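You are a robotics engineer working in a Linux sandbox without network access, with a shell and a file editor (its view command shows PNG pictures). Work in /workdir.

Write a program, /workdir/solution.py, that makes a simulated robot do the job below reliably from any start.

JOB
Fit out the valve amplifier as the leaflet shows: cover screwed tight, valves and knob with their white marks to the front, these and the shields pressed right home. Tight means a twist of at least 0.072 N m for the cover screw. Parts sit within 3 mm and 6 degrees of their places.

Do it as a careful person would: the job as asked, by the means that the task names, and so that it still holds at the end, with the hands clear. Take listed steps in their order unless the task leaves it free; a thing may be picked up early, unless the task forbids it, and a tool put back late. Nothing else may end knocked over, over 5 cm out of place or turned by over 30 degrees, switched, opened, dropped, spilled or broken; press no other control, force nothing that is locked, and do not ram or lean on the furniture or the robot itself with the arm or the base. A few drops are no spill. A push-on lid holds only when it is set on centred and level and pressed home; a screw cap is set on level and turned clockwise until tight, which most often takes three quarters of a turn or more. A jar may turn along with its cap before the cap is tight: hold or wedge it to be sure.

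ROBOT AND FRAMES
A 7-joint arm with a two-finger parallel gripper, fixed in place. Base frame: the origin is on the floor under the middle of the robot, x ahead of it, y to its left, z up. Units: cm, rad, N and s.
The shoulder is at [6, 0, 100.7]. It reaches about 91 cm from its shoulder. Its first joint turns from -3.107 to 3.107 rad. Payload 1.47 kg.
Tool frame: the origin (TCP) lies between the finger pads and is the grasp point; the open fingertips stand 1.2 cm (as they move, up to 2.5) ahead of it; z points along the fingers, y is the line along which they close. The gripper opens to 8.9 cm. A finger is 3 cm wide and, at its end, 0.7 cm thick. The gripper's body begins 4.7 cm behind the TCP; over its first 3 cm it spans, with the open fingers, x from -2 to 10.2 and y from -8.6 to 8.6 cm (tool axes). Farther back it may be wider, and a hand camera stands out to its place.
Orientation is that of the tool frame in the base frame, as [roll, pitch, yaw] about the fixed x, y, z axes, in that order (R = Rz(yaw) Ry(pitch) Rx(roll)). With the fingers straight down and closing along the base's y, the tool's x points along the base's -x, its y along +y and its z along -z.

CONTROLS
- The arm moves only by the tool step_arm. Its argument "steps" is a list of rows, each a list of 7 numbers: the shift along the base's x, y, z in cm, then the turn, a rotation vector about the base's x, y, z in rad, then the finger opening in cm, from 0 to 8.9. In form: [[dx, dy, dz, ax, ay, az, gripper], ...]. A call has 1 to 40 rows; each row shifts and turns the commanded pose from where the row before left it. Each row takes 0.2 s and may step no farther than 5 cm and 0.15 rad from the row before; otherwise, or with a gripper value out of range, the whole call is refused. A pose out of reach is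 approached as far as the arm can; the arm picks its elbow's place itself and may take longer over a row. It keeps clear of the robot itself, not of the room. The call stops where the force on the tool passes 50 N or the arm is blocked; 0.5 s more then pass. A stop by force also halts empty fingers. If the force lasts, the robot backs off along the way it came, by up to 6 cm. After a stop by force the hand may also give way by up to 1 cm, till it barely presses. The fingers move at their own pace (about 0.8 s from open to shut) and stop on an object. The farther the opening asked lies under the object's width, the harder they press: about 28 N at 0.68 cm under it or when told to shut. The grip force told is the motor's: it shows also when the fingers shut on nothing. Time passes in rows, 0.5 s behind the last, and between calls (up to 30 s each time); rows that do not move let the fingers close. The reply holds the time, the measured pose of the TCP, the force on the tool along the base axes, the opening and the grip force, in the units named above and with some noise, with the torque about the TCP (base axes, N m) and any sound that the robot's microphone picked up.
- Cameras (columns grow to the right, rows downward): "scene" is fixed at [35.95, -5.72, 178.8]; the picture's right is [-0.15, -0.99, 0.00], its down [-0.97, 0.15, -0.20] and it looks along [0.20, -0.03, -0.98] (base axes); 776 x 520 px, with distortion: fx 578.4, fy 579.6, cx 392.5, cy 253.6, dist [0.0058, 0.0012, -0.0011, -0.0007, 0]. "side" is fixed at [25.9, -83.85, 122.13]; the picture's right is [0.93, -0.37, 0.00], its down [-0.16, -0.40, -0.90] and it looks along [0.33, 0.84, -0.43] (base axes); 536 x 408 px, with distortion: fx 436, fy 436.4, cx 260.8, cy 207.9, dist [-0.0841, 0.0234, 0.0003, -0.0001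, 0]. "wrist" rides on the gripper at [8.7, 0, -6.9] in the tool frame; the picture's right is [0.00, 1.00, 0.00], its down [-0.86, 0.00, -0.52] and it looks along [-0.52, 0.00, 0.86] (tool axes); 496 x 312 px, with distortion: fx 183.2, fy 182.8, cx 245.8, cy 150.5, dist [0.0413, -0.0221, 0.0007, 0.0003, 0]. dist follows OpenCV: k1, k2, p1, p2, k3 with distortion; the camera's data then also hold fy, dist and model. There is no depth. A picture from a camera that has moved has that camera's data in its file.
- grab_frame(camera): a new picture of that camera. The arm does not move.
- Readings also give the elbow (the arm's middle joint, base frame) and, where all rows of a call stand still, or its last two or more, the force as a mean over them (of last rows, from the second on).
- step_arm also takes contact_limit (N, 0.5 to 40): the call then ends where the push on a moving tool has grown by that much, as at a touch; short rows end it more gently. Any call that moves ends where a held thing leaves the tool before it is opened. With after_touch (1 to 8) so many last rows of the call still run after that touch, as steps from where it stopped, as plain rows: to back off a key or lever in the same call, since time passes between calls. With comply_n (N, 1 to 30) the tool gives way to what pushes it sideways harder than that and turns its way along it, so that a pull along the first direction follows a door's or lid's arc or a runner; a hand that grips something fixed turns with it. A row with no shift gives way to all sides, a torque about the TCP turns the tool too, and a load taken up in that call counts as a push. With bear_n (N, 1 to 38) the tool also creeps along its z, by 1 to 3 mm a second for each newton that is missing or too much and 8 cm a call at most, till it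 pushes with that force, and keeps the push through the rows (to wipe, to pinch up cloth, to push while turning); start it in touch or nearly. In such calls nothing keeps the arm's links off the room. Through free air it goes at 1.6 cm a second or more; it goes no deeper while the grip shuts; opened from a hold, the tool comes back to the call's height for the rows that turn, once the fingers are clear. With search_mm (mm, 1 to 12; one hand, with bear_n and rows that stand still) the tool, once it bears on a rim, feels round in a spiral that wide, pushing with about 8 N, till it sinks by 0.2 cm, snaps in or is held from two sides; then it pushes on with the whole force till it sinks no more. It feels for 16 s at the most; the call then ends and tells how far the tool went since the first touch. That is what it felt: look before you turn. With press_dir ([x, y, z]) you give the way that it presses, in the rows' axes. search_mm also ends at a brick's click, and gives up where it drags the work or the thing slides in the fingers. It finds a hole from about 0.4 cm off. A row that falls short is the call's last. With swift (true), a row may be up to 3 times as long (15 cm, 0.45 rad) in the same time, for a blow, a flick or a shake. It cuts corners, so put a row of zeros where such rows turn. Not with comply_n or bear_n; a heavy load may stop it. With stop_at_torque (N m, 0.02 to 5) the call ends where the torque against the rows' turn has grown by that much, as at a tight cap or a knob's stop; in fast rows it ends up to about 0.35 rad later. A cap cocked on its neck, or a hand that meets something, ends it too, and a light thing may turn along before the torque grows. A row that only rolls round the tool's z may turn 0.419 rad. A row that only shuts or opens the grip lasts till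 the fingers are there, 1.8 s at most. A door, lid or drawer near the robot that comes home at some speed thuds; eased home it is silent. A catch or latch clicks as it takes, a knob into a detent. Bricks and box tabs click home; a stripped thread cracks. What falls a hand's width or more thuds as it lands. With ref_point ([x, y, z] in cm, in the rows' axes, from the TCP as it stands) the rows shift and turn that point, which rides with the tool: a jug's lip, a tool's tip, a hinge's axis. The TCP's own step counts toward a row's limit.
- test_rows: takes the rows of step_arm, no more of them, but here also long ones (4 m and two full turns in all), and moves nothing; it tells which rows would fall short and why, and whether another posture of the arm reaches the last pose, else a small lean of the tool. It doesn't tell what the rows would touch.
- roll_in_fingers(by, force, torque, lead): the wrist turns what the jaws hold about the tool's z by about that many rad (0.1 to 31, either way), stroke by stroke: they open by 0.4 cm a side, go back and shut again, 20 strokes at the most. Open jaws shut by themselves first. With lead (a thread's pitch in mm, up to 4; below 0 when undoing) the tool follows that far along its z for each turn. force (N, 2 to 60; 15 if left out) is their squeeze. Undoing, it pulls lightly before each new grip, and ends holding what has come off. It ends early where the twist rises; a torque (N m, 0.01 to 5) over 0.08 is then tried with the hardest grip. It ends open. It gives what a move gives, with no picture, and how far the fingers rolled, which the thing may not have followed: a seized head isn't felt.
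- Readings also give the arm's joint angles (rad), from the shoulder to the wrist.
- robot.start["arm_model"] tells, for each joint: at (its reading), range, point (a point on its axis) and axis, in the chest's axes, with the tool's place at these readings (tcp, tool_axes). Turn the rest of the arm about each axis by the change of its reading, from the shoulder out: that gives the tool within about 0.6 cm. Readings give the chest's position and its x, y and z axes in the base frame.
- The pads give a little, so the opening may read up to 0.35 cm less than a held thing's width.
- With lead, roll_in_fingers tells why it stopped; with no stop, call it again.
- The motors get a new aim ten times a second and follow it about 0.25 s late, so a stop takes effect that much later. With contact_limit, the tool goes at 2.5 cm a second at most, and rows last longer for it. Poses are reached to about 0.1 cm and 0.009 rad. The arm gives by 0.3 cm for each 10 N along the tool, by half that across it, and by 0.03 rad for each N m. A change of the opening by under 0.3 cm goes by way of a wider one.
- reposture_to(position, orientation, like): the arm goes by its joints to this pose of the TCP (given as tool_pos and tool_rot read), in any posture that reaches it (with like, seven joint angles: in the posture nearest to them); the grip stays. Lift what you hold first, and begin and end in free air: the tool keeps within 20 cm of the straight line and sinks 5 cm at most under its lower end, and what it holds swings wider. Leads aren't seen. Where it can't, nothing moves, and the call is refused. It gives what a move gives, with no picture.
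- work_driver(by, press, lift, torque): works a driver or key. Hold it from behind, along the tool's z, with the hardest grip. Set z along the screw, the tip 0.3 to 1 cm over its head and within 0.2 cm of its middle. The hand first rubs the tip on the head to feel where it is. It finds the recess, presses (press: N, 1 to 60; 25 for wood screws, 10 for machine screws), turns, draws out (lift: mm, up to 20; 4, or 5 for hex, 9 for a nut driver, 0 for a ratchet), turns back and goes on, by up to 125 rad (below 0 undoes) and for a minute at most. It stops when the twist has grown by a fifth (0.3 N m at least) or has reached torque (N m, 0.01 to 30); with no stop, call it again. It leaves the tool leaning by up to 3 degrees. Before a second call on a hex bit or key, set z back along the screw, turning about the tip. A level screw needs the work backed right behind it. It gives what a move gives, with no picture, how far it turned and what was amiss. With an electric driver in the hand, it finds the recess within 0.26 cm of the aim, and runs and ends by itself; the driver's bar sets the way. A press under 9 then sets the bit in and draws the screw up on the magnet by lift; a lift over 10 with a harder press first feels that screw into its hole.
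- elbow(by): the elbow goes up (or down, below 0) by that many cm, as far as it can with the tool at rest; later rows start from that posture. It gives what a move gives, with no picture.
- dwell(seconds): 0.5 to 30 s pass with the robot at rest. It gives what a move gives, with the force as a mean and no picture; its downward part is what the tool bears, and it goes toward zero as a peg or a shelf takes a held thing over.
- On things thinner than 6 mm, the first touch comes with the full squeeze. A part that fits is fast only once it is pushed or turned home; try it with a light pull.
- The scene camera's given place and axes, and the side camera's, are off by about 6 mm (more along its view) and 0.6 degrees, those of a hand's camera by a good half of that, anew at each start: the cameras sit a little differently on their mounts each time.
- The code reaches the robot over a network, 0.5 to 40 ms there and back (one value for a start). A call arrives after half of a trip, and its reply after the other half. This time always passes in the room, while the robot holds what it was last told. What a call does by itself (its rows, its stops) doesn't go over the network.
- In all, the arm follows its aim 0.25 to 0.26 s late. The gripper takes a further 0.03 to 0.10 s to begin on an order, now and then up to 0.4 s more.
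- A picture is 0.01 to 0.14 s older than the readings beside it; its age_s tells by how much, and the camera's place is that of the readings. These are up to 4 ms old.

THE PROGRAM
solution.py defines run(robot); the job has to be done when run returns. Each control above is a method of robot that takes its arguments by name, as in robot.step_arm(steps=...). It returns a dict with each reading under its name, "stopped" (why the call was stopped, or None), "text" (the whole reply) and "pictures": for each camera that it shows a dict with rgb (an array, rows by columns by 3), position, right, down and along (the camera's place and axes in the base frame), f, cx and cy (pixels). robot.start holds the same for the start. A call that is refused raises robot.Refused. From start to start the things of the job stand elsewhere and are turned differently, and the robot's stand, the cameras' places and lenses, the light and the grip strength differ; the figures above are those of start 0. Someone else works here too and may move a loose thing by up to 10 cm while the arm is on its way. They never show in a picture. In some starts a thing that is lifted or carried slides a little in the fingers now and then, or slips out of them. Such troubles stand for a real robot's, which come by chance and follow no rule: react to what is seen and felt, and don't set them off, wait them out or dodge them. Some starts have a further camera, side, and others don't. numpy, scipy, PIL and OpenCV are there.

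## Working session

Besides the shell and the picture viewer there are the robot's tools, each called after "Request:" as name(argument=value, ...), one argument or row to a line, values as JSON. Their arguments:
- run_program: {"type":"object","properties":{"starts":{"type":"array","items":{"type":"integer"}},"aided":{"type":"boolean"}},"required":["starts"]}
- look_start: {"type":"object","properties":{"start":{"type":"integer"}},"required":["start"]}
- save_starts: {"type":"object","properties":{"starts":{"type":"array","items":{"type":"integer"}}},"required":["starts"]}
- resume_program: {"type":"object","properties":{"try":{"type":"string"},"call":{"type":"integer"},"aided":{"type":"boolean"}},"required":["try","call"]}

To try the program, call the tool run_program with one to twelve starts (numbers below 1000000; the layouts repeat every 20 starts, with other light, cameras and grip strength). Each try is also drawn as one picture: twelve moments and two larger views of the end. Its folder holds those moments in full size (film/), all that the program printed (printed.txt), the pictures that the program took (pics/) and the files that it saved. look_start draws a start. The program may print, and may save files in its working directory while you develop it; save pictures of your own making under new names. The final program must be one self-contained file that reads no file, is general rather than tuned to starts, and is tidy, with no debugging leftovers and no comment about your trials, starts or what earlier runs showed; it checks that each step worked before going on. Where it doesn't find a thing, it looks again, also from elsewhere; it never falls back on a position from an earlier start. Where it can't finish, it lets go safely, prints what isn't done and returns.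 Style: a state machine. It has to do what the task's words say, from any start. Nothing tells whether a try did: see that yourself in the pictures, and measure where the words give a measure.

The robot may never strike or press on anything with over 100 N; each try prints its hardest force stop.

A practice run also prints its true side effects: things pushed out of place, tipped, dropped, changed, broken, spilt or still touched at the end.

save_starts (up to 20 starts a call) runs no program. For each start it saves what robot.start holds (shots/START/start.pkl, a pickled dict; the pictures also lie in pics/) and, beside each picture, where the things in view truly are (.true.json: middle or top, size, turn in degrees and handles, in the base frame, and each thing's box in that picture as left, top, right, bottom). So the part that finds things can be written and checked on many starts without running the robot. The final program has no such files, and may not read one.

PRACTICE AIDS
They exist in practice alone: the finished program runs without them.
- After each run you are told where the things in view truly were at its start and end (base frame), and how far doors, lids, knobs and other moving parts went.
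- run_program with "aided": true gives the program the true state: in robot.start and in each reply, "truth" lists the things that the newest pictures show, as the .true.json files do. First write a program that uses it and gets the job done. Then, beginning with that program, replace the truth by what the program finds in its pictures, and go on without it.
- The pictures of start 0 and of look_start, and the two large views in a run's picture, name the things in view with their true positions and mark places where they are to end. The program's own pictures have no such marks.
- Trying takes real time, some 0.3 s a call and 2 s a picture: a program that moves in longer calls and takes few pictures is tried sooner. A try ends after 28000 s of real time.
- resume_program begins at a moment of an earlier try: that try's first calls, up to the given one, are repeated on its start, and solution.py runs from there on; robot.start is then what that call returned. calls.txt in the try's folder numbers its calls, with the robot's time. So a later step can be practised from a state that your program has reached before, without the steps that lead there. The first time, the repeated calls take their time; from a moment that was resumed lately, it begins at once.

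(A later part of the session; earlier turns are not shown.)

```bash
cd /workdir; ls; ls src dev; cat src/a_head.py; cat src/b_plan.py
```

```text
dev
pics
runs
shots
solution.py
src
start0
truth.py
v
dev:
ba.py
ba2.py
base.py
cam.py
e1.py
e10.py
e11.py
e12.py
e13.py
e14.py
e2.py
e3.py
e4.py
e5.py
e6.py
e7.py
e8.py
e9.py
k0.py
m0.pkl
mont.py
t_coarse.py
tw.py

src:
a_head.py
b_plan.py
c_see.py
"""Fit out the valve amplifier: cover, two screws, knob, rectifier, driver valves, shields, power valves.

Units are cm, rad and N, in the robot's base frame. A hand pose is (x, y, z, yaw, tilt): the hand's camera
stands out toward yaw, and a positive tilt swings the fingers toward the camera's side. The chassis frame
has u toward its back and v toward its left; its front is -u.
"""
import itertools
import math
from dataclasses import dataclass, replace

import cv2
import numpy as np
from scipy.optimize import least_squares
from scipy.spatial.transform import Rotation

# ---------------------------------------------------------------------------------------------------- the kit

BENCH_Z = 73.0          # nominal height of the bench; the chassis fit measures it
DECK = 5.8              # top of the chassis over the bench
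POST = 5.0              # top of the cover's posts over the deck
RACK_TOP = 2.6
BLOCK_TOP = 2.4
PIN = 1.5               # length of a valve's pins
SCREW_PITCH_MM = 0.8
SCREW_TWIST = 0.1       # N m asked of the fingers, well over the 0.072 that counts as tight
DOWN = np.array([0.0, 0.0, -1.0])
UP = -DOWN


@dataclass(frozen=True)
class Kind:
    """Shape of a thing: an upright box with rounded corners, which is a cylinder when half is (0, 0)."""
    half: tuple
    radius: float
    height: float
    grip_at: float = 0.0    # height of the TCP over the thing's foot while it is held

    @property
    def width(self):
        return 2 * (self.half[1] + self.radius)


KINDS = {
    'chassis': Kind((10.0, 15.0), 0.0, DECK),
    'rack': Kind((10.5, 6.0), 0.0, RACK_TOP),
    'block': Kind((3.6, 1.8), 0.0, BLOCK_TOP),
    'tall tool': Kind((0.0, 0.0), 3.6, 23.0),
    'tool stand': Kind((0.0, 0.0), 7.0, 7.2),
    'cover': Kind((5.0, 2.8), 0.0, 5.2, 4.2),
    'screw': Kind((0.0, 0.0), 0.45, 2.0, 4.0),
    'knob': Kind((0.0, 0.0), 1.4, 1.8, 2.85),
    'rectifier': Kind((0.0, 0.0), 1.8, 10.9, 8.2),
    'driver': Kind((0.0, 0.0), 1.5, 9.0, 6.6),
    'shield': Kind((0.0, 0.0), 2.1, 8.1, 7.0),
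    'power': Kind((0.0, 0.0), 2.3, 12.7, 9.2),
}
VALVES = ('rectifier', 'driver', 'power')
RACK_HOLES = (('rectifier', 4.0, -3.6), ('driver', -4.0, -3.6), ('driver', -8.0, 3.6),
              ('power', 0.0, 3.6), ('power', 8.0, 3.6))
BLOCK_HOLES = (-1.8, 1.8)
# What stands on the bare chassis: u, v, half sizes, radius, height over the deck.
FIXTURES = ((6.6, 11.8, 3.0, 3.0, 0.0, 5.2), (6.6, -11.8, 3.0, 3.0, 0.0, 5.2), (6.6, 0.0, 2.4, 4.5, 0.0, POST),
            (-6.0, 6.8, 0.0, 0.0, 1.9, 1.3), (-6.0, -6.8, 0.0, 0.0, 1.9, 1.3), (-6.6, 0.0, 0.0, 0.0, 0.3, 1.5))


@dataclass(frozen=True)
class Place:
    """Where a part belongs. Heights are those of the part's foot over the deck."""
    name: str
    kind: str
    u: float
    v: float
    home: float             # when it is fitted
    meet: float             # where it first meets its counterpart
    clear: float            # where it passes over all that stands at the place

    @property
    def turn(self):
        """Yaw of the fitted part in the chassis frame; None where any will do."""
        return {'cover': math.pi / 2, 'screw': None, 'shield': None}.get(self.kind, math.pi)


PLACES = (
    Place('cover', 'cover', 6.6, 0.0, 0.0, 0.0, POST),
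    Place('right screw', 'screw', 6.6, -3.9, 4.1, 5.2, 5.2),
    Place('left screw', 'screw', 6.6, 3.9, 4.1, 5.2, 5.2),
    Place('knob', 'knob', -6.6, 0.0, 0.2, 1.5, 1.5),
    Place('rectifier', 'rectifier', -0.2, 0.0, -PIN, 0.0, 0.0),
    Place('right driver valve', 'driver', -6.0, -6.8, -PIN, 0.0, 1.3),
    Place('left driver valve', 'driver', -6.0, 6.8, -PIN, 0.0, 1.3),
    Place('right shield', 'shield', -6.0, -6.8, 0.0, 1.3, 7.6),
    Place('left shield', 'shield', -6.0, 6.8, 0.0, 1.3, 7.6),
    Place('right power valve', 'power', -0.4, -11.8, -PIN, 0.0, 0.0),
    Place('left power valve', 'power', -0.4, 11.8, -PIN, 0.0, 0.0),
)


@dataclass(eq=False)
class Thing:
    """A thing on the bench. The yaw of a knob or a valve is the direction of its white mark."""
    kind: str
    foot: np.ndarray
    yaw: float = 0.0
    score: float = 0.0

    def point(self, u, v, w=0.0):
        return self.foot + rot_z(self.yaw) @ [u, v, w]

    def prism(self):
        shape = KINDS[self.kind]
        return (*self.foot[:2], self.yaw, *shape.half, shape.radius, self.foot[2] + shape.height)


class Trouble(Exception):
    """A step did not work; the state machine decides what follows."""


# --------------------------------------------------------------------------------------------------- geometry

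def wrap(angle):
    return (angle + math.pi) % (2 * math.pi) - math.pi


def unit(v):
    return v / np.maximum(np.linalg.norm(v, axis=-1, keepdims=True), 1e-9)


def rot_z(angle):
    c, s = math.cos(angle), math.sin(angle)
    return np.array([[c, -s, 0.0], [s, c, 0.0], [0.0, 0.0, 1.0]])


def tool_axes(yaw, tilt):
    """Rotation matrices of the tool for one or many yaws and tilts."""
    yaw, tilt = np.broadcast_arrays(np.asarray(yaw, float), np.asarray(tilt, float))
    cy, sy, ct, st = np.cos(yaw), np.sin(yaw), np.cos(tilt), np.sin(tilt)
    return np.stack([np.stack([cy * ct, sy, cy * st], -1), np.stack([sy * ct, -cy, sy * st], -1),
                     np.stack([st, 0 * st, -ct], -1)], -2)


def shifted(pose, shift):
    return np.r_[pose[:3] + shift, pose[3:]]


@dataclass
class Hold:
    """How a part sits in the fingers."""
    kind: str
    foot: np.ndarray        # the part's foot in the tool frame
    lean: float             # the tool's tilt at which the part is upright
    spin: float             # the part's yaw less the tool's

    @classmethod
    def planned(cls, kind, lean, spin):
        """The hold that keeps the fingertips' lower corner off whatever the part stands on."""
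        shape, inward = KINDS[kind], tool_axes(0.0, lean).T
        if kind in ('screw', 'knob'):
            aside = -math.copysign(0.7, lean) if kind == 'screw' and lean else 0.0
            rise = 1.5 if kind == 'screw' else 0.35 + 1.5 * abs(math.tan(lean))
            return cls(kind, np.array([aside, 0.0, 2.5]) + inward @ DOWN * rise, lean, spin)
        return cls(kind, inward @ DOWN * shape.grip_at, lean, spin)

    def pose(self, foot, yaw):
        """The hand pose that has the part upright, with this foot and yaw."""
        turn = yaw - self.spin
        return np.r_[foot - tool_axes(turn, self.lean) @ self.foot, turn, self.lean]

    def axes(self):
        """The part's axes in the tool frame."""
        return tool_axes(0.0, self.lean).T @ rot_z(self.spin)

    def spheres(self):
        shape = KINDS[self.kind]
        if self.kind == 'cover':
            own = [(x, y, 1.4, 1.8) for x in (-3.7, -1.2, 1.2, 3.7) for y in (-1.5, 1.5)]
        else:
            r = min(shape.radius, 1.2)
            own = [(0.0, 0.0, r, r)] + [(0.0, 0.0, z, shape.radius) for z in np.arange(3.0, shape.height - 1, 2.0)]
        own = np.array(own)
        return np.c_[own[:, :3] @ self.axes().T + self.foot, own[:, 3]]


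# --------------------------------------------------------------------------------------------------- planning

CAMERA_IN_TOOL = np.array([8.673, -0.008, -6.957])
MAX_ROLL = 2.8          # the last joint stays this far inside its range


def tip_length(opening):
    """How far the fingertips stand ahead of the TCP."""
    return float(np.interp(opening, [0.0, 3.0, 4.2, 5.6, 7.2, 8.9], [2.5, 2.5, 2.4, 2.2, 1.85, 1.25]))


def hand_spheres(opening):
    """Spheres (x, y, z, radius) in the tool frame that fill out the hand."""
    half, tip = opening / 2, tip_length(opening)
    spheres = [(0, 0, -11.5, 4.6), (0, 0, -17, 4.8), (0, 0, -23, 5.2),
               (9.2, 0, -8, 3.0), (6, 0, -10.5, 1.6), (-5, 0, -10.5, 3.0)]
    for side in (-1, 1):
        spheres += [(x, side * (half + out), tip - back, r) for x in (-1.0, 1.0)
                    for out, back, r in ((0.35, 0.5, 0.5), (0.45, 1.5, 0.65), (0.6, 2.7, 0.8))]
        spheres += [(0, side * (half + 1.2), tip - 4.3, 1.6), (0, side * (half + 2.65), tip - 6.1, 1.8),
                    (0, side * (half / 2 + 3.1), -7.0, 1.8), (0, side * 2.0, -6.8, 2.2)]
    return np.array(spheres, float)


def prism_gaps(points, prisms):
    """Level distance from points to the outlines of upright prisms, one column for each prism."""
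    dx, dy = points[..., 0, None] - prisms[:, 0], points[..., 1, None] - prisms[:, 1]
    c, s = np.cos(prisms[:, 2]), np.sin(prisms[:, 2])
    u, v = np.abs(c * dx + s * dy) - prisms[:, 3], np.abs(c * dy - s * dx) - prisms[:, 4]
    return np.hypot(np.maximum(u, 0), np.maximum(v, 0)) + np.minimum(np.maximum(u, v), 0) - prisms[:, 5]


class Kinematics:
    """The arm with its elbow straight up, solved for many poses at once."""

    def __init__(self, start):
        model, chest = start['arm_model'], np.array(start['chest axes']).T
        points = np.array(model['point']) @ chest.T + start['chest position']
        tcp = chest @ model['tcp'] + start['chest position']
        self.shoulder, elbow, wrist = points[1], points[3], points[5]
        self.upper, self.fore = np.linalg.norm(elbow - self.shoulder), np.linalg.norm(wrist - elbow)
        self.fore_skew = math.acos(unit(wrist - elbow) @ unit(chest @ model['axis'][4]))
        self.upper_skew = math.acos(unit(elbow - self.shoulder) @ unit(chest @ model['axis'][2]))
        local = Rotation.from_euler('xyz', start['tool_rot']).inv().apply(wrist - tcp)
        self.hand, self.offset = -local[2], math.hypot(*local[:2])
        self.roll_zero = model['at'][6] + math.atan2(local[1], local[0])

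    def polar(self, pose):
        """Azimuth, radius, height, yaw from the azimuth, tilt."""
        x, y = pose[:2] - self.shoulder[:2]
        azimuth = math.atan2(y, x)
        return np.array([azimuth, math.hypot(x, y), pose[2], wrap(pose[3] - azimuth), pose[4]])

    def from_polar(self, polar):
        azimuth, radius, z, yaw, tilt = np.moveaxis(polar, -1, 0)
        return np.stack([self.shoulder[0] + radius * np.cos(azimuth), self.shoulder[1] + radius * np.sin(azimuth),
                         z, yaw + azimuth, tilt], -1)

    def solve(self, poses):
        """Joint angles, the wrist's place and the reach that is left, for each pose."""
        axes = tool_axes(poses[:, 3], poses[:, 4])
        along = axes[:, :, 2]
        hub = poses[:, :3] - self.hand * along
        forward = unit((hub - self.shoulder) * [1, 1, 0])
        for _ in range(10):
            out = unit(forward - along * np.sum(forward * along, 1, keepdims=True))
            wrist = hub - self.offset * out
            x, y, z = (wrist - self.shoulder).T
            span = np.sqrt(x * x + y * y + z * z)
            reached = np.minimum(span, self.upper + self.fore - 1e-3)
            rise, base = np.arcsin(z / span), np.arctan2(y, x)
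            at_wrist = np.arccos(np.clip((self.fore ** 2 + reached ** 2 - self.upper ** 2) / (2 * self.fore * reached), -1, 1))
            slope = rise - at_wrist - self.fore_skew
            forward = np.stack([np.cos(base) * np.cos(slope), np.sin(base) * np.cos(slope), np.sin(slope)], 1)
        at_shoulder = np.arcsin(np.clip(np.sin(at_wrist) * self.fore / self.upper, -1, 1))
        left = np.stack([-np.sin(base), np.cos(base), 0 * base], 1)
        hinge = unit(np.cross(forward, along))
        joints = np.stack([
            base, math.pi / 2 - rise - at_shoulder - self.upper_skew, 0 * base,
            at_shoulder + at_wrist + self.upper_skew + self.fore_skew,
            np.arctan2(np.sum(np.cross(left, hinge) * forward, 1), np.sum(left * hinge, 1)),
            np.arccos(np.clip(np.sum(forward * along, 1), -1, 1)),
            wrap(self.roll_zero - np.arctan2(-np.sum(out * axes[:, :, 1], 1), -np.sum(out * axes[:, :, 0], 1)))], 1)
        return joints, wrist, self.upper + self.fore - span

    @staticmethod
    def strain(joints, spare):
        """0 for an easy posture, 1 at the edge of what the arm follows well."""
        return np.maximum.reduce([(3.0 - spare) / 2.5, (0.65 - joints[:, 5]) / 0.3, (joints[:, 3] - 2.6) / 0.3,
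                                  (np.abs(joints[:, 6]) - MAX_ROLL + 0.3) / 0.3, (np.abs(joints[:, 4]) - 1.2) / 0.5,
                                  0 * spare])


class Planner:
    """Chooses holds and paths that the arm can follow and that keep the hand off the known things."""

    def __init__(self, kinematics, world):
        self.kin, self.world = kinematics, world

    def judge(self, poses, spheres, prisms):
        """Strain, clearance from known things and clearance from unknown ground, for each pose."""
        joints, wrist, spare = self.kin.solve(poses)
        centres = poses[:, None, :3] + np.einsum('nij,kj->nki', tool_axes(poses[:, 3], poses[:, 4]), spheres[:, :3])
        centres, radii = np.concatenate([centres, wrist[:, None]], 1), np.r_[spheres[:, 3], 7.0]
        aside, above = prism_gaps(centres, prisms), centres[..., 2, None] - prisms[:, 6]
        gaps = np.hypot(np.maximum(aside, 0), np.maximum(above, 0)) + np.minimum(np.maximum(aside, above), 0)
        large = radii > 1.7
        unknown = self.world.unknown_gaps(centres[:, large], self.kin.shoulder) - radii[large]
        return self.kin.strain(joints, spare), (gaps.min(2) - radii).min(1), unknown.min(1), joints[:, 6]

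    def cost(self, poses, spheres, prisms, least=0.15):
        """Cost of each of several short runs of poses; infinite where the hand cannot go."""
        strain, gap, unknown, _ = (a.reshape(poses.shape[:2]) for a in self.judge(poses.reshape(-1, 5), spheres, prisms))
        strain, gap, unknown = strain.max(1), gap.min(1), unknown.min(1)
        cost = 2 * strain ** 2 + 3 * np.maximum(1.3 - gap, 0) ** 2 + 0.4 * np.maximum(0.5 - unknown, 0)
        return np.where((strain > 1) | (gap < least), np.inf, cost)

    def opening_for(self, kind):
        return KINDS[kind].width + (1.8 if kind == 'cover' else 1.4)

    def hover(self, grasp, thing):
        """The pose from which the hand looks at a thing and goes in to it."""
        top = max(thing.foot[2] + KINDS[thing.kind].height + 5.0, self.world.bench + 11.5)
        return shifted(grasp, -tool_axes(*grasp[3:])[:, 2] * (top - grasp[2]) / math.cos(grasp[4]))

    def choose_hold(self, thing, place, avoid=()):
        """The cheapest hold that serves both where the thing stands and at its place, with the yaw it ends at."""
        target, options, picks, sets = self.world.site(place), [], [], []
        spins = (0.0, math.pi) if thing.kind == 'cover' else np.radians(np.arange(-180, 180, 10))
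        for spin, lean in itertools.product(spins, np.radians([0, 7, -7, 13, -13, 19, -19, 25, -25, 32, -32])):
            hold = Hold.planned(thing.kind, lean, spin)
            grasp = hold.pose(thing.foot, thing.yaw)
            if any(abs(wrap(grasp[3] - yaw)) < 0.4 for yaw in avoid):
                continue
            hover = self.hover(grasp, thing)
            options.append(hold)
            picks.append([grasp, (2 * grasp + hover) / 3, hover, shifted(grasp, UP * self.world.pull_out(thing))])
        spheres = hand_spheres(self.opening_for(thing.kind))
        cost = self.cost(np.array(picks), spheres, self.world.prisms(without=thing))
        cost += [0.006 * math.degrees(hold.lean) ** 2 + self.sight_cost(hold) for hold in options]
        best = (math.inf, None, None)
        for index in np.argsort(cost)[:120]:
            if cost[index] < best[0]:
                yaw, extra = self.choose_yaw(options[index], place, target)
                best = min(best, (cost[index] + extra, options[index], yaw), key=lambda option: option[0])
        return best

    @staticmethod
    def sight_cost(hold):
        """The hand's camera should see a valve's stripe, and the knob's line is best seen from its side."""
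        off = abs(wrap(hold.spin))
        if hold.kind in VALVES:
            return 4 * max(off - 0.6, 0) ** 2
        return 0.1 * off if hold.kind == 'knob' else 0.0

    def choose_yaw(self, hold, place, target):
        """The part's yaw at its place, where that is free, and the cost of setting it there."""
        if place.turn is None:
            yaws = hold.spin + np.radians(np.arange(-180, 180, 15))
        else:
            yaws = self.world.chassis.yaw + place.turn + np.array([0.0, math.pi] if place.kind == 'cover' else [0.0])
        heights = (place.home - 0.3, place.meet, place.clear + 2.0)
        poses = np.array([[hold.pose(target + UP * height, yaw) for height in heights] for yaw in yaws])
        cost = self.cost(poses, hand_spheres(self.opening_for(hold.kind)), self.world.prisms(around=place))
        cost += 0.05 * np.abs([self.kin.polar(run[0])[3] for run in poses])
        return float(yaws[np.argmin(cost)]), float(cost.min())

    def between(self, corners):
        """Poses along the legs that join polar corners, one for each row of a move."""
        poses = []
        for a, b in zip(corners, corners[1:]):
            d = b - a
            length = math.sqrt((d[0] * max(a[1], b[1])) ** 2 + d[1] ** 2 + d[2] ** 2)
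            count = math.ceil(max(length / 3.2, math.hypot(d[3] + d[0], d[4]) / 0.125) - 1e-6)
            poses += [a + d * k / count for k in range(1, count + 1)]
        return self.kin.from_polar(np.array(poses or [corners[-1]]))

    def route(self, start, roll, goal, spheres):
        """The shortest of a family of up, across and down paths that keeps well clear."""
        a, b = self.kin.polar(start), self.kin.polar(goal)
        a[3] -= 2 * math.pi * round((a[3] + roll) / (2 * math.pi))
        prisms = self.world.prisms()
        end_strain, end_gap, _, _ = self.judge(np.array([start, goal]), spheres, prisms)
        families = [[a, b]]
        for rise, radius, early in itertools.product((0, 3, 6, 10, 14, 19), (99, 68, 62, 54, 45), (0.0, 0.5, 1.0)):
            if (radius < 99 and radius >= max(a[1], b[1])) or (early and radius == 99):
                continue
            height, sides = max(a[2], b[2]) + rise, []
            for end in (a, b):
                straight = np.r_[end[:2], end[2] + early * (height - end[2]), end[3:]]
                drawn_in = end[1] > radius
                sides.append([end, straight, np.r_[end[0], min(end[1], radius), height, end[3], end[4] * (not drawn_in)]])
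            families.append(sides[0] + sides[1][::-1])
        best = (math.inf, None)
        for path in sorted(map(self.between, families), key=len):
            if 0.03 * len(path) >= best[0]:
                break
            strain, gap, unknown, rolls = self.judge(path, spheres, prisms)
            near = [np.linalg.norm(path[:, :3] - end[:3], axis=1) for end in (start, goal)]
            wanted = np.minimum.reduce([np.full(len(path), 3.0)] + [g + 0.25 * d for g, d in zip(end_gap, near)])
            leaving = np.arange(len(path)) < 4
            allowed = np.where(leaving, max(1.1, end_strain[0]), 1.1)
            jumps = np.abs(np.diff(rolls))[3:]
            if (strain > allowed).any() or (jumps > 0.6).any() or (gap < np.minimum(wanted - 0.3, 0.5)).any():
                continue
            cost = 0.03 * len(path) + 1.5 * max((wanted - gap).max(), 0) + 0.3 * max(-unknown.min(), 0)
            best = min(best, (cost, path), key=lambda option: option[0])
        return best[1]


class World:
    """What is known of the bench."""

    def __init__(self):
        self.bench = BENCH_Z
        self.chassis = None
        self.loose = []         # parts that are still to be fitted, their holders and the tall tools
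        self.fitted = {}        # the fitted part of each place
        self.visited = []       # outlines of parts that were taken away: free ground

    def site(self, place):
        return self.chassis.point(place.u, place.v, DECK)

    def of_kind(self, *kinds):
        return [thing for thing in self.loose if thing.kind in kinds]

    def pull_out(self, thing):
        """How far a part must rise straight up to be free of what it stands in."""
        return {'screw': 1.6, 'cover': 1.0, 'knob': 1.0, 'shield': 1.0}.get(thing.kind, PIN + 1.0)

    def prisms(self, without=None, around=None):
        """Outlines (x, y, yaw, half sizes, radius, top) of the obstacles, less those that the hand works at."""
        rows = [thing.prism() for thing in self.loose if thing is not without
                and not (without and (without.kind, thing.kind) == ('screw', 'block'))]
        if self.chassis is not None:
            own = [(*self.chassis.point(u, v)[:2], self.chassis.yaw, a, b, r, self.bench + DECK + h)
                   for u, v, a, b, r, h in FIXTURES] + [thing.prism() for thing in self.fitted.values()]
            if around is None:
                own.append(self.chassis.prism())
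            else:
                site = self.site(around)
                own = [row for row in own if prism_gaps(site, np.array([row]))[0] > 0]
            rows += own
        return np.array(rows + [(0.0, 0.0, 0.0, 0.0, 0.0, 500.0, self.bench - 1.5)])

    def unknown_gaps(self, points, shoulder):
        """Behind the work, ground that is not known is taken to rise like a leaning leaflet."""
        if self.chassis is None:
            return points[..., 2] - self.bench - 25.0
        known = [t.prism() for t in self.loose if t.kind in ('rack', 'block') or KINDS[t.kind].grip_at]
        away = prism_gaps(points, np.array(known + self.visited + [self.chassis.prism()])).min(-1) - 4.0
        behind = np.linalg.norm(points[..., :2] - shoulder[:2], axis=-1) - math.dist(self.chassis.foot[:2], shoulder[:2]) - 14.0
        over = points[..., 2] - self.bench
        return np.maximum((over - 2.2 * np.minimum(away, behind)) / 2.42, over - 32.0)
```

```bash
cd /workdir; cat src/c_see.py; cat dev/tw.py; cat dev/t_coarse.py; cat dev/ba2.py; cat truth.py
```

```text
# ----------------------------------------------------------------------------------------------------- vision

GREY, BLACK, WHITE, STEEL = (105, 104, 102), (22, 22, 22), (215, 215, 215), (175, 175, 175)
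CREAM, WOOD, GREEN, COPPER = (190, 178, 138), (175, 128, 78), (48, 78, 62), (175, 95, 45)
TO_FEATURES = np.array([[1 / 3, 1 / 3, 1 / 3], [0.8, 0.0, -0.8], [-0.8, 1.6, -0.8]], np.float32)
BASES = {'rectifier': (1.5, 2.0, (135, 50, 30)), 'driver': (1.4, 1.8, CREAM), 'power': (1.55, 2.4, (35, 25, 22))}
SLOTS = np.arange(-3, 4) * 0.7


def features(rgb):
    """Log brightness, warmth and greenness: exposure and colour cast only shift them."""
    return cv2.transform(np.log(np.asarray(rgb, np.float32) + 12.0), TO_FEATURES)


class Picture:
    """A camera's picture with its place, which a mount correction (shift and turn in its own axes) amends."""

    def __init__(self, data, place, mount, hand=None):
        self.rgb = np.asarray(data['rgb'])
        self.focal = np.array([data['f'], data.get('fy', data['f'])])
        self.centre = np.array([data['cx'], data['cy']])
        self.dist = np.array(data.get('dist', np.zeros(5)), float)
        self.given = (np.array(place, float), np.array([data['right'], data['down'], data['along']], float).T)
        self.remount(mount)
        self.features = features(self.rgb)
        self.free = np.ones(self.rgb.shape[:2], np.uint8)
        if hand is not None:
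            self.mask_out(*hand)

    def remount(self, mount):
        place, axes = self.given
        self.place = place + axes @ mount[:3]
        self.axes = axes @ Rotation.from_rotvec(mount[3:]).as_matrix()

    def project(self, points):
        """Pixels of points; those that the lens cannot show fall outside the picture."""
        local = (np.asarray(points, float) - self.place) @ self.axes
        depth = np.maximum(local[..., 2], 1e-3)
        x, y = local[..., 0] / depth, local[..., 1] / depth
        r2, (k1, k2, p1, p2) = x * x + y * y, self.dist[:4]
        gain = 1 + r2 * (k1 + k2 * r2)
        pixels = np.stack([x * gain + 2 * p1 * x * y + p2 * (r2 + 2 * x * x),
                           y * gain + p1 * (r2 + 2 * y * y) + 2 * p2 * x * y], -1) * self.focal + self.centre
        return np.where((r2 < 2.9)[..., None], pixels, -50.0).astype(np.float32)

    def on_level(self, pixel, z):
        """The point at height z that a pixel shows."""
        matrix = np.array([[self.focal[0], 0, self.centre[0]], [0, self.focal[1], self.centre[1]], [0, 0, 1.0]])
        ray = self.axes @ np.r_[cv2.undistortPoints(np.array([[pixel]], float), matrix, self.dist).ravel(), 1.0]
        return self.place + ray * (z - self.place[2]) / ray[2]

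    def mask_out(self, centres, radii):
        """Mark what these spheres of the robot hide."""
        for centre, radius in zip(centres, radii):
            sight = unit(centre - self.place)
            side = unit(np.cross(sight, self.axes[:, 1]))
            rim = self.project([centre + radius * (math.cos(a) * side + math.sin(a) * np.cross(sight, side))
                                for a in np.arange(0, 2 * math.pi, 0.4)])
            rim = rim[rim[:, 0] != -50.0]
            if len(rim) > 2:
                cv2.fillConvexPoly(self.free, np.round(rim).astype(np.int32), 0)

    def sample(self, image, points):
        """Values of an image at points, which are arranged in rows and columns."""
        return cv2.remap(image, self.project(points), None, cv2.INTER_LINEAR)

    def shows(self, points):
        pixels = self.project(np.reshape(points, (1, -1, 3)))
        return cv2.remap(self.free, pixels, None, cv2.INTER_NEAREST).reshape(np.shape(points)[:-1]) > 0

    def plan(self, centre, half, step):
        """The level plane through centre seen from above: columns along x, rows along y; and where it is in view."""
        ticks = np.arange(-round(half / step), round(half / step) + 1) * step
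        points = centre + np.stack([*np.meshgrid(ticks, ticks), np.zeros((len(ticks),) * 2)], -1)
        pixels = self.project(points)
        blur = 0.45 * step * self.focal[0] / np.linalg.norm(centre - self.place)
        image = cv2.GaussianBlur(self.features, (0, 0), blur) if blur > 0.5 else self.features
        view, seen = cv2.remap(image, pixels, None, cv2.INTER_LINEAR), cv2.remap(self.free, pixels, None, cv2.INTER_NEAREST) > 0
        view[~seen] = np.median(view[seen], axis=0) if seen.any() else 0.0
        return view, seen


class Sketch:
    """A small drawing of a thing from above, in its own axes, to be matched with a plan view."""
    FINE = 4

    def __init__(self, half_u, half_v, step, ground):
        self.step, self.count = step, np.array([round(half_u / step), round(half_v / step)])
        columns, rows = (2 * self.count + 1) * self.FINE
        self.canvas = np.full((rows, columns, 3), ground, np.uint8)

    def fill(self, points, colour):
        pixels = (np.asarray(points) / self.step + self.count + 0.5) * self.FINE - 0.5
        cv2.fillConvexPoly(self.canvas, cv2.convexHull(np.round(pixels * 16).astype(np.int32)), colour, cv2.LINE_8, 4)

    def box(self, u, v, half_u, half_v, colour):
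        self.fill([(u + a * half_u, v + b * half_v) for a in (-1, 1) for b in (-1, 1)], colour)

    def disc(self, u, v, radius, colour, to=(0.0, 0.0)):
        """A disc, drawn out toward another centre where an upright cylinder is seen at a slant."""
        ring = circle(radius, 24)[:, :2] + (u, v)
        self.fill(np.r_[ring, ring + to], colour)

    def template(self):
        small = cv2.resize(self.canvas, tuple(2 * self.count + 1), interpolation=cv2.INTER_AREA)
        return features(cv2.GaussianBlur(small, (0, 0), 0.6))


def circle(radius, count, z=0.0):
    angles = np.arange(count) * 2 * math.pi / count
    return np.stack([radius * np.cos(angles), radius * np.sin(angles), np.full(count, z)], 1)


def sketch(kind, step, slant=(0.0, 0.0)):
    """The template of a kind and the height that it lies at; slant is how things shift per cm of height over it."""
    slant = np.asarray(slant)
    if kind == 'chassis':
        art = Sketch(11.0, 16.0, step, GREY)
        art.box(0, 0, 10, 15, GREEN)
        for place in PLACES:
            if place.kind in VALVES:
                art.disc(place.u, place.v, 1.6, (150, 148, 140) if place.kind == 'driver' else (200, 195, 175))
        for v in (-11.8, 11.8):
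            art.box(*(np.array([6.6, v]) + 3 * slant), 3.0, 3.0, BLACK)
        art.box(*(np.array([6.6, 0.0]) + 3 * slant), 2.2, 1.3, COPPER)
        art.box(*(np.array([6.6, 0.0]) + 4 * slant), 1.1, 2.5, (70, 70, 72))
    elif kind == 'rack':
        art = Sketch(11.7, 7.2, step, GREY)
        art.box(0, 0, 10.5, 6, WOOD)
        for valve, u, v in RACK_HOLES:
            art.disc(u, v, 0.85 * KINDS[valve].radius, (100, 92, 80), slant * (KINDS[valve].height - 3.0))
    elif kind == 'block':
        art = Sketch(4.8, 2.9, step, GREY)
        art.box(0, 0, 3.6, 1.8, WOOD)
    elif kind == 'cover':
        art = Sketch(5.6, 3.4, step, GREY)
        art.box(0, 0, 5, 2.8, CREAM)
        for u in SLOTS:
            art.box(u, 0, 0.15, 1.7, (45, 42, 35))
        for u in (-3.9, 3.9):
            art.disc(u, 0, 0.3, (60, 55, 45))
    elif kind == 'shield':
        art = Sketch(2.7, 2.7, step, GREY)
        art.disc(0, 0, 2.05, STEEL)
        art.disc(0, 0, 0.9, (70, 70, 70))
    else:
        art = Sketch(2.8, 2.8, step, GREY)
        art.disc(0, 0, 1.35, (32, 32, 32), -1.8 * slant)
    return art.template()


SEARCH = {   # plan step, yaw step in degrees, yaw range in degrees, lowest match
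    'chassis': (0.5, 5, 360, 0.5), 'rack': (0.4, 5, 360, 0.55), 'block': (0.25, 6, 180, 0.66),
    'cover': (0.2, 6, 180, 0.55), 'shield': (0.2, 1, 1, 0.55), 'knob': (0.2, 1, 1, 0.66)}


def search(picture, kind, centre, half, count=3):
    """The best matches of a kind within half of centre, which gives the height that it stands at."""
    step, turn, span, _ = SEARCH[kind]
    shape = KINDS[kind]
    level = np.asarray(centre, float) + UP * shape.height
    view, seen = picture.plan(level, half + math.hypot(*shape.half) + shape.radius + 2.0, step)
    size, middle = view.shape[0], (view.shape[0] - 1) / 2
    slant = (level - picture.place)[:2] / (picture.place[2] - level[2]) * (half < 20)
    found = []
    for yaw in np.radians(np.arange(0, span, turn)):
        axes = rot_z(yaw)[:2, :2]
        to_view = np.c_[axes, middle - axes @ [middle, middle]]
        turned = cv2.warpAffine(view, to_view, (size, size), flags=cv2.INTER_LINEAR | cv2.WARP_INVERSE_MAP,
                                borderMode=cv2.BORDER_REPLICATE)
        template = sketch(kind, step, slant @ axes)
        scores = match(turned, template)
        for _ in range(count):
            _, score, _, (column, row) = cv2.minMaxLoc(scores)
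            pixel = to_view @ np.r_[peak(scores, row, column) + (np.array(template.shape[1::-1]) - 1) / 2, 1.0]
            offset = (pixel - middle) * step
            if np.abs(offset).max() <= half and seen[round(pixel[1]), round(pixel[0])]:
                found.append(Thing(kind, np.asarray(centre, float) + np.r_[offset, 0.0], wrap(yaw), score))
            cv2.circle(scores, (column, row), round(shape.width / step), -1.0, -1)
    best = []
    for thing in sorted(found, key=lambda t: -t.score):
        if all(math.dist(thing.foot, other.foot) > 0.9 * shape.width for other in best):
            best.append(thing)
    return best[:count]


def match(view, template):
    """Normalised correlation, damped where the view has far less contrast than the template."""
    rows, columns = template.shape[:2]
    centred = template - template.mean((0, 1))
    product = cv2.matchTemplate(view - view.mean((0, 1)), centred, cv2.TM_CCORR)
    mean, square = (cv2.blur(image, (columns, rows), anchor=(0, 0))[:product.shape[0], :product.shape[1]]
                    for image in (view, view * view))
    own = float((centred ** 2).sum(2).mean())
    spread = np.maximum((square - mean * mean).sum(2), 0) + 0.04 * own
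    return product / (rows * columns * np.sqrt(spread * own))


def peak(scores, row, column):
    """Column and row of a maximum, to a fraction of a pixel."""
    def vertex(line, at):
        if not 0 < at < len(line) - 1:
            return at
        a, b, c = line[at - 1:at + 2]
        return at + float(np.clip((a - c) / min(2 * (a - 2 * b + c), -1e-9), -0.5, 0.5))
    return np.array([vertex(scores[row], column), vertex(scores[:, column], row)])
# true world of a saved start, for offline tests
import pickle, sys
sys.path.insert(0,'/workdir')
from truth import things
NAMES={'amplifier chassis':'chassis','transformer cover':'cover','cover screw':'screw','volume knob':'knob','rectifier valve':'rectifier','driver valve':'driver','power valve':'power','valve shield':'shield','valve rack':'rack','cover screw block':'block'}
def to_thing(S,x):
    k=NAMES.get(x['name'])
    if k is None: return None
    yaw=S['math'].radians(x['yaw']+{'chassis':90,'knob':-90}.get(k,0))
    return S['Thing'](k,S['np'].array([*x['centre'][:2],x['centre'][2]-x['size'][2]/2]),S['wrap'](yaw))
def load(*parts):
    S={'__name__':'sol'}; import types; m=types.ModuleType('sol'); sys.modules['sol']=m; S=m.__dict__
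    src=''.join(open(f'/workdir/src/{p}.py').read() for p in parts); open('/tmp/sol_cat.py','w').write(src); exec(compile(src,'/tmp/sol_cat.py','exec'),S); return S
def start(i): return pickle.load(open(f'/workdir/shots/{i}/start.pkl','rb'))
import sys,time,json; sys.path.insert(0,'dev')
from tw import *; import numpy as np, math
from multiprocessing import Pool
import cv2; cv2.setNumThreads(1)
S=load('a_head','b_plan','c_see'); globals().update({k:v for k,v in S.items() if not k.startswith('__')})
def one(i):
    st=start(i); d=st['pictures']['scene']; pic=Picture(d,d['position'],np.zeros(6))
    T=[t for j in (i%20,i%20+20,i%20+40) for t in (to_thing(S,x) for x in things(j)) if t]
    vis=[to_thing(S,x) for x in json.load(open(f'shots/{i}/pics/000_scene.true.json'))['things']]
    out=f'{i:2d}'; t0=time.time()
    C=[t for t in T if t.kind=='chassis'][0]
    for kind in ('chassis','rack','cover','block','knob','shield'):
        c,h=([40,-15,73],50) if kind=='chassis' else (C.foot,48)
        R=search(pic,kind,np.array(c,float),h,4 if kind=='shield' else 3)
        out+=f' |{kind[:3]}'
        for r in R:
            tt=[t for t in T if t.kind==kind]
            if kind=='rack': 
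                V={tuple(t.foot[:2]) for t in T if t.kind in VALVES}; m=np.mean(list(V),0); ok=np.hypot(*(r.foot[:2]-m))<3; e=min(math.dist(r.point(4,-3.6)[:2],t.foot[:2]) for t in T if t.kind=='rectifier'); f='' if e<2.5 else 'F'
            elif kind=='block':
                V={tuple(t.foot[:2]) for t in T if t.kind=='screw'}; ok=any(np.hypot(*(r.foot[:2]-v))<3.5 for v in V); f=''
            else:
                ok=any(math.dist(r.foot[:2],t.foot[:2])<2.5 for t in tt); f='F' if kind=='chassis' and abs(wrap(r.yaw-C.yaw))>.1 else ''
            out+=f' *{r.score*100:.0f}{f}' if ok else f' {r.score*100:.0f}'
    return out+f' {time.time()-t0:.0f}s'
if __name__=='__main__':
    with Pool(2) as p:
        for o in p.imap(one,eval(sys.argv[1])): print(o,flush=True)
import sys; sys.path.insert(0,'dev')
from cam import *; import pickle
from scipy.optimize import least_squares
from scipy.spatial.transform import Rotation as Rot
np.set_printoptions(precision=3,suppress=True,linewidth=200)
st=pickle.load(open('shots/0/start.pkl','rb'))
R0=Rot.from_euler('xyz',st['tool_rot']).as_matrix()
b=np.array(st['pictures']['wrist']['position'])-(np.array(st['tool_pos'])+R0@[8.673,-0.008,-6.957]); print('b',b)
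L=[l for l in pickle.load(open('runs/003_start0/log.pkl','rb'))[6:12]]+pickle.load(open('runs/002_start0/log.pkl','rb'))[:7]
for l in L: l['pic']['position']=np.array(l['pic']['position'])-b
C=np.array([53.8,-8,0]); Z=78.8
pts={}
for n,(u,v) in dict(pl=(-.4,11.8),pr=(-.4,-11.8),re=(-0.2,0)).items():
    for k,(a,bb) in enumerate([(.58,.56),(.58,-.56),(-.58,.6),(-.58,-.6)]): pts[f'{n}{k}']=((u+a,v+bb,Z),'dark',.25)
    pts[n+'dot']=((u-2.4,v,Z),'light',.25)
for n,(u,v) in dict(dl=(-6,6.8),dr=(-6,-6.8)).items():
    for k,a in enumerate(np.radians([180,90,-90,30,-30])): pts[f'{n}{k}']=((u+.96*np.cos(a),v+.96*np.sin(a),Z),'dark',.22)
    pts[n+'dot']=((u-2.4,v,Z),'light',.25)
pts['kdot']=((-8.45,0,Z),'light',.25)
for a in range(-120,151,30): pts[f'ring{a}']=((-6.6+1.8*np.cos(np.radians(a)),1.8*np.sin(np.radians(a)),Z),'light',.12)
pts['postl']=((6.6,3.9,83.8),'post',.25); pts['postr']=((6.6,-3.9,83.8),'post',.25)
def find(p,X,kind,r,srch):
    res=.03; h=srch+2.2*r
    im=rect(p,X,X[2],(h,h),res).astype('f4'); g=im.mean(2) if kind!='post' else im[...,0]
    n=int(2*r/res); yy,xx=np.mgrid[-n:n+1,-n:n+1]*res; t=cv2.GaussianBlur((np.hypot(xx,yy)<r).astype('f4'),(0,0),2)*(1 if kind=='light' else -1)
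    s=cv2.matchTemplate(g,t,cv2.TM_CCOEFF_NORMED); i,j=np.unravel_index(s.argmax(),s.shape)
    if s.max()<.8 or min(i,j)==0 or i==s.shape[0]-1 or j==s.shape[1]-1: return None
    d=lambda a,b,c:(a-c)/(2*(a-2*b+c))
    fi=i+d(*s[i-1:i+2,j])+n+.5; fj=j+d(*s[i,j-1:j+2])+n+.5
    if np.ptp(g[i:i+2*n,j:j+2*n])<25: return None
    return proj(p,[X[0]+h-fi*res,X[1]+h-fj*res,X[2]])[0]
names=list(pts); X=np.array([pts[n][0] for n in names])+C
m=pickle.load(open('dev/m0.pkl','rb'))
for it,srch in enumerate([.4,.3,.2]):
    obs=[]
    for i,l in enumerate(L):
        p=corr(l['pic'],m)
        for k,n in enumerate(names):
            uv=find(p,X[k],pts[n][1],pts[n][2],srch)
            if uv is not None: obs.append((i,k,uv))
    X0=X.copy()
    def f(x):
        XX=x[6:].reshape(-1,3); P=[proj(corr(l['pic'],x[:6]),XX) for l in L]
        return np.r_[np.concatenate([P[i][k]-uv for i,k,uv in obs]),.1*(XX-X0).ravel()]
    r=least_squares(f,np.r_[m,X.ravel()],loss='soft_l1',f_scale=.3); m=r.x[:6]; X=r.x[6:].reshape(-1,3)
    e=r.fun[:2*len(obs)].reshape(-1,2); print(len(obs),'rms',np.sqrt(np.median(e**2)),m)
for k,n in enumerate(names): print(n,X[k]-C,sum(o[1]==k for o in obs))
for g in ('pl','pr','re'): print(g,np.mean([X[names.index(g+str(k))]-C for k in range(4)],0))
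for g,idx in [(g,[names.index(g+str(k)) for k in range(5)]) for g in ('dl','dr')]+[('ring',[k for k,n in enumerate(names) if 'ring' in n])]:
    P=X[idx]-C; s=np.linalg.lstsq(np.c_[2*P[:,:2],np.ones(len(P))],(P[:,:2]**2).sum(1),rcond=None)[0]; print(g,s[:2],np.sqrt(s[2]+s[:2]@s[:2]),np.degrees(np.arctan2(P[:,1]-s[1],P[:,0]-s[0])))
import json,pickle,glob,numpy as np
def things(i):
    out=[]
    for f in glob.glob(f'/workdir/shots/{i}/pics/000_*.true.json'):
        for x in json.load(open(f))['things']:
            if not any(x['name']==o['name'] and x.get('centre')==o.get('centre') for o in out): out.append(x)
    return out
```

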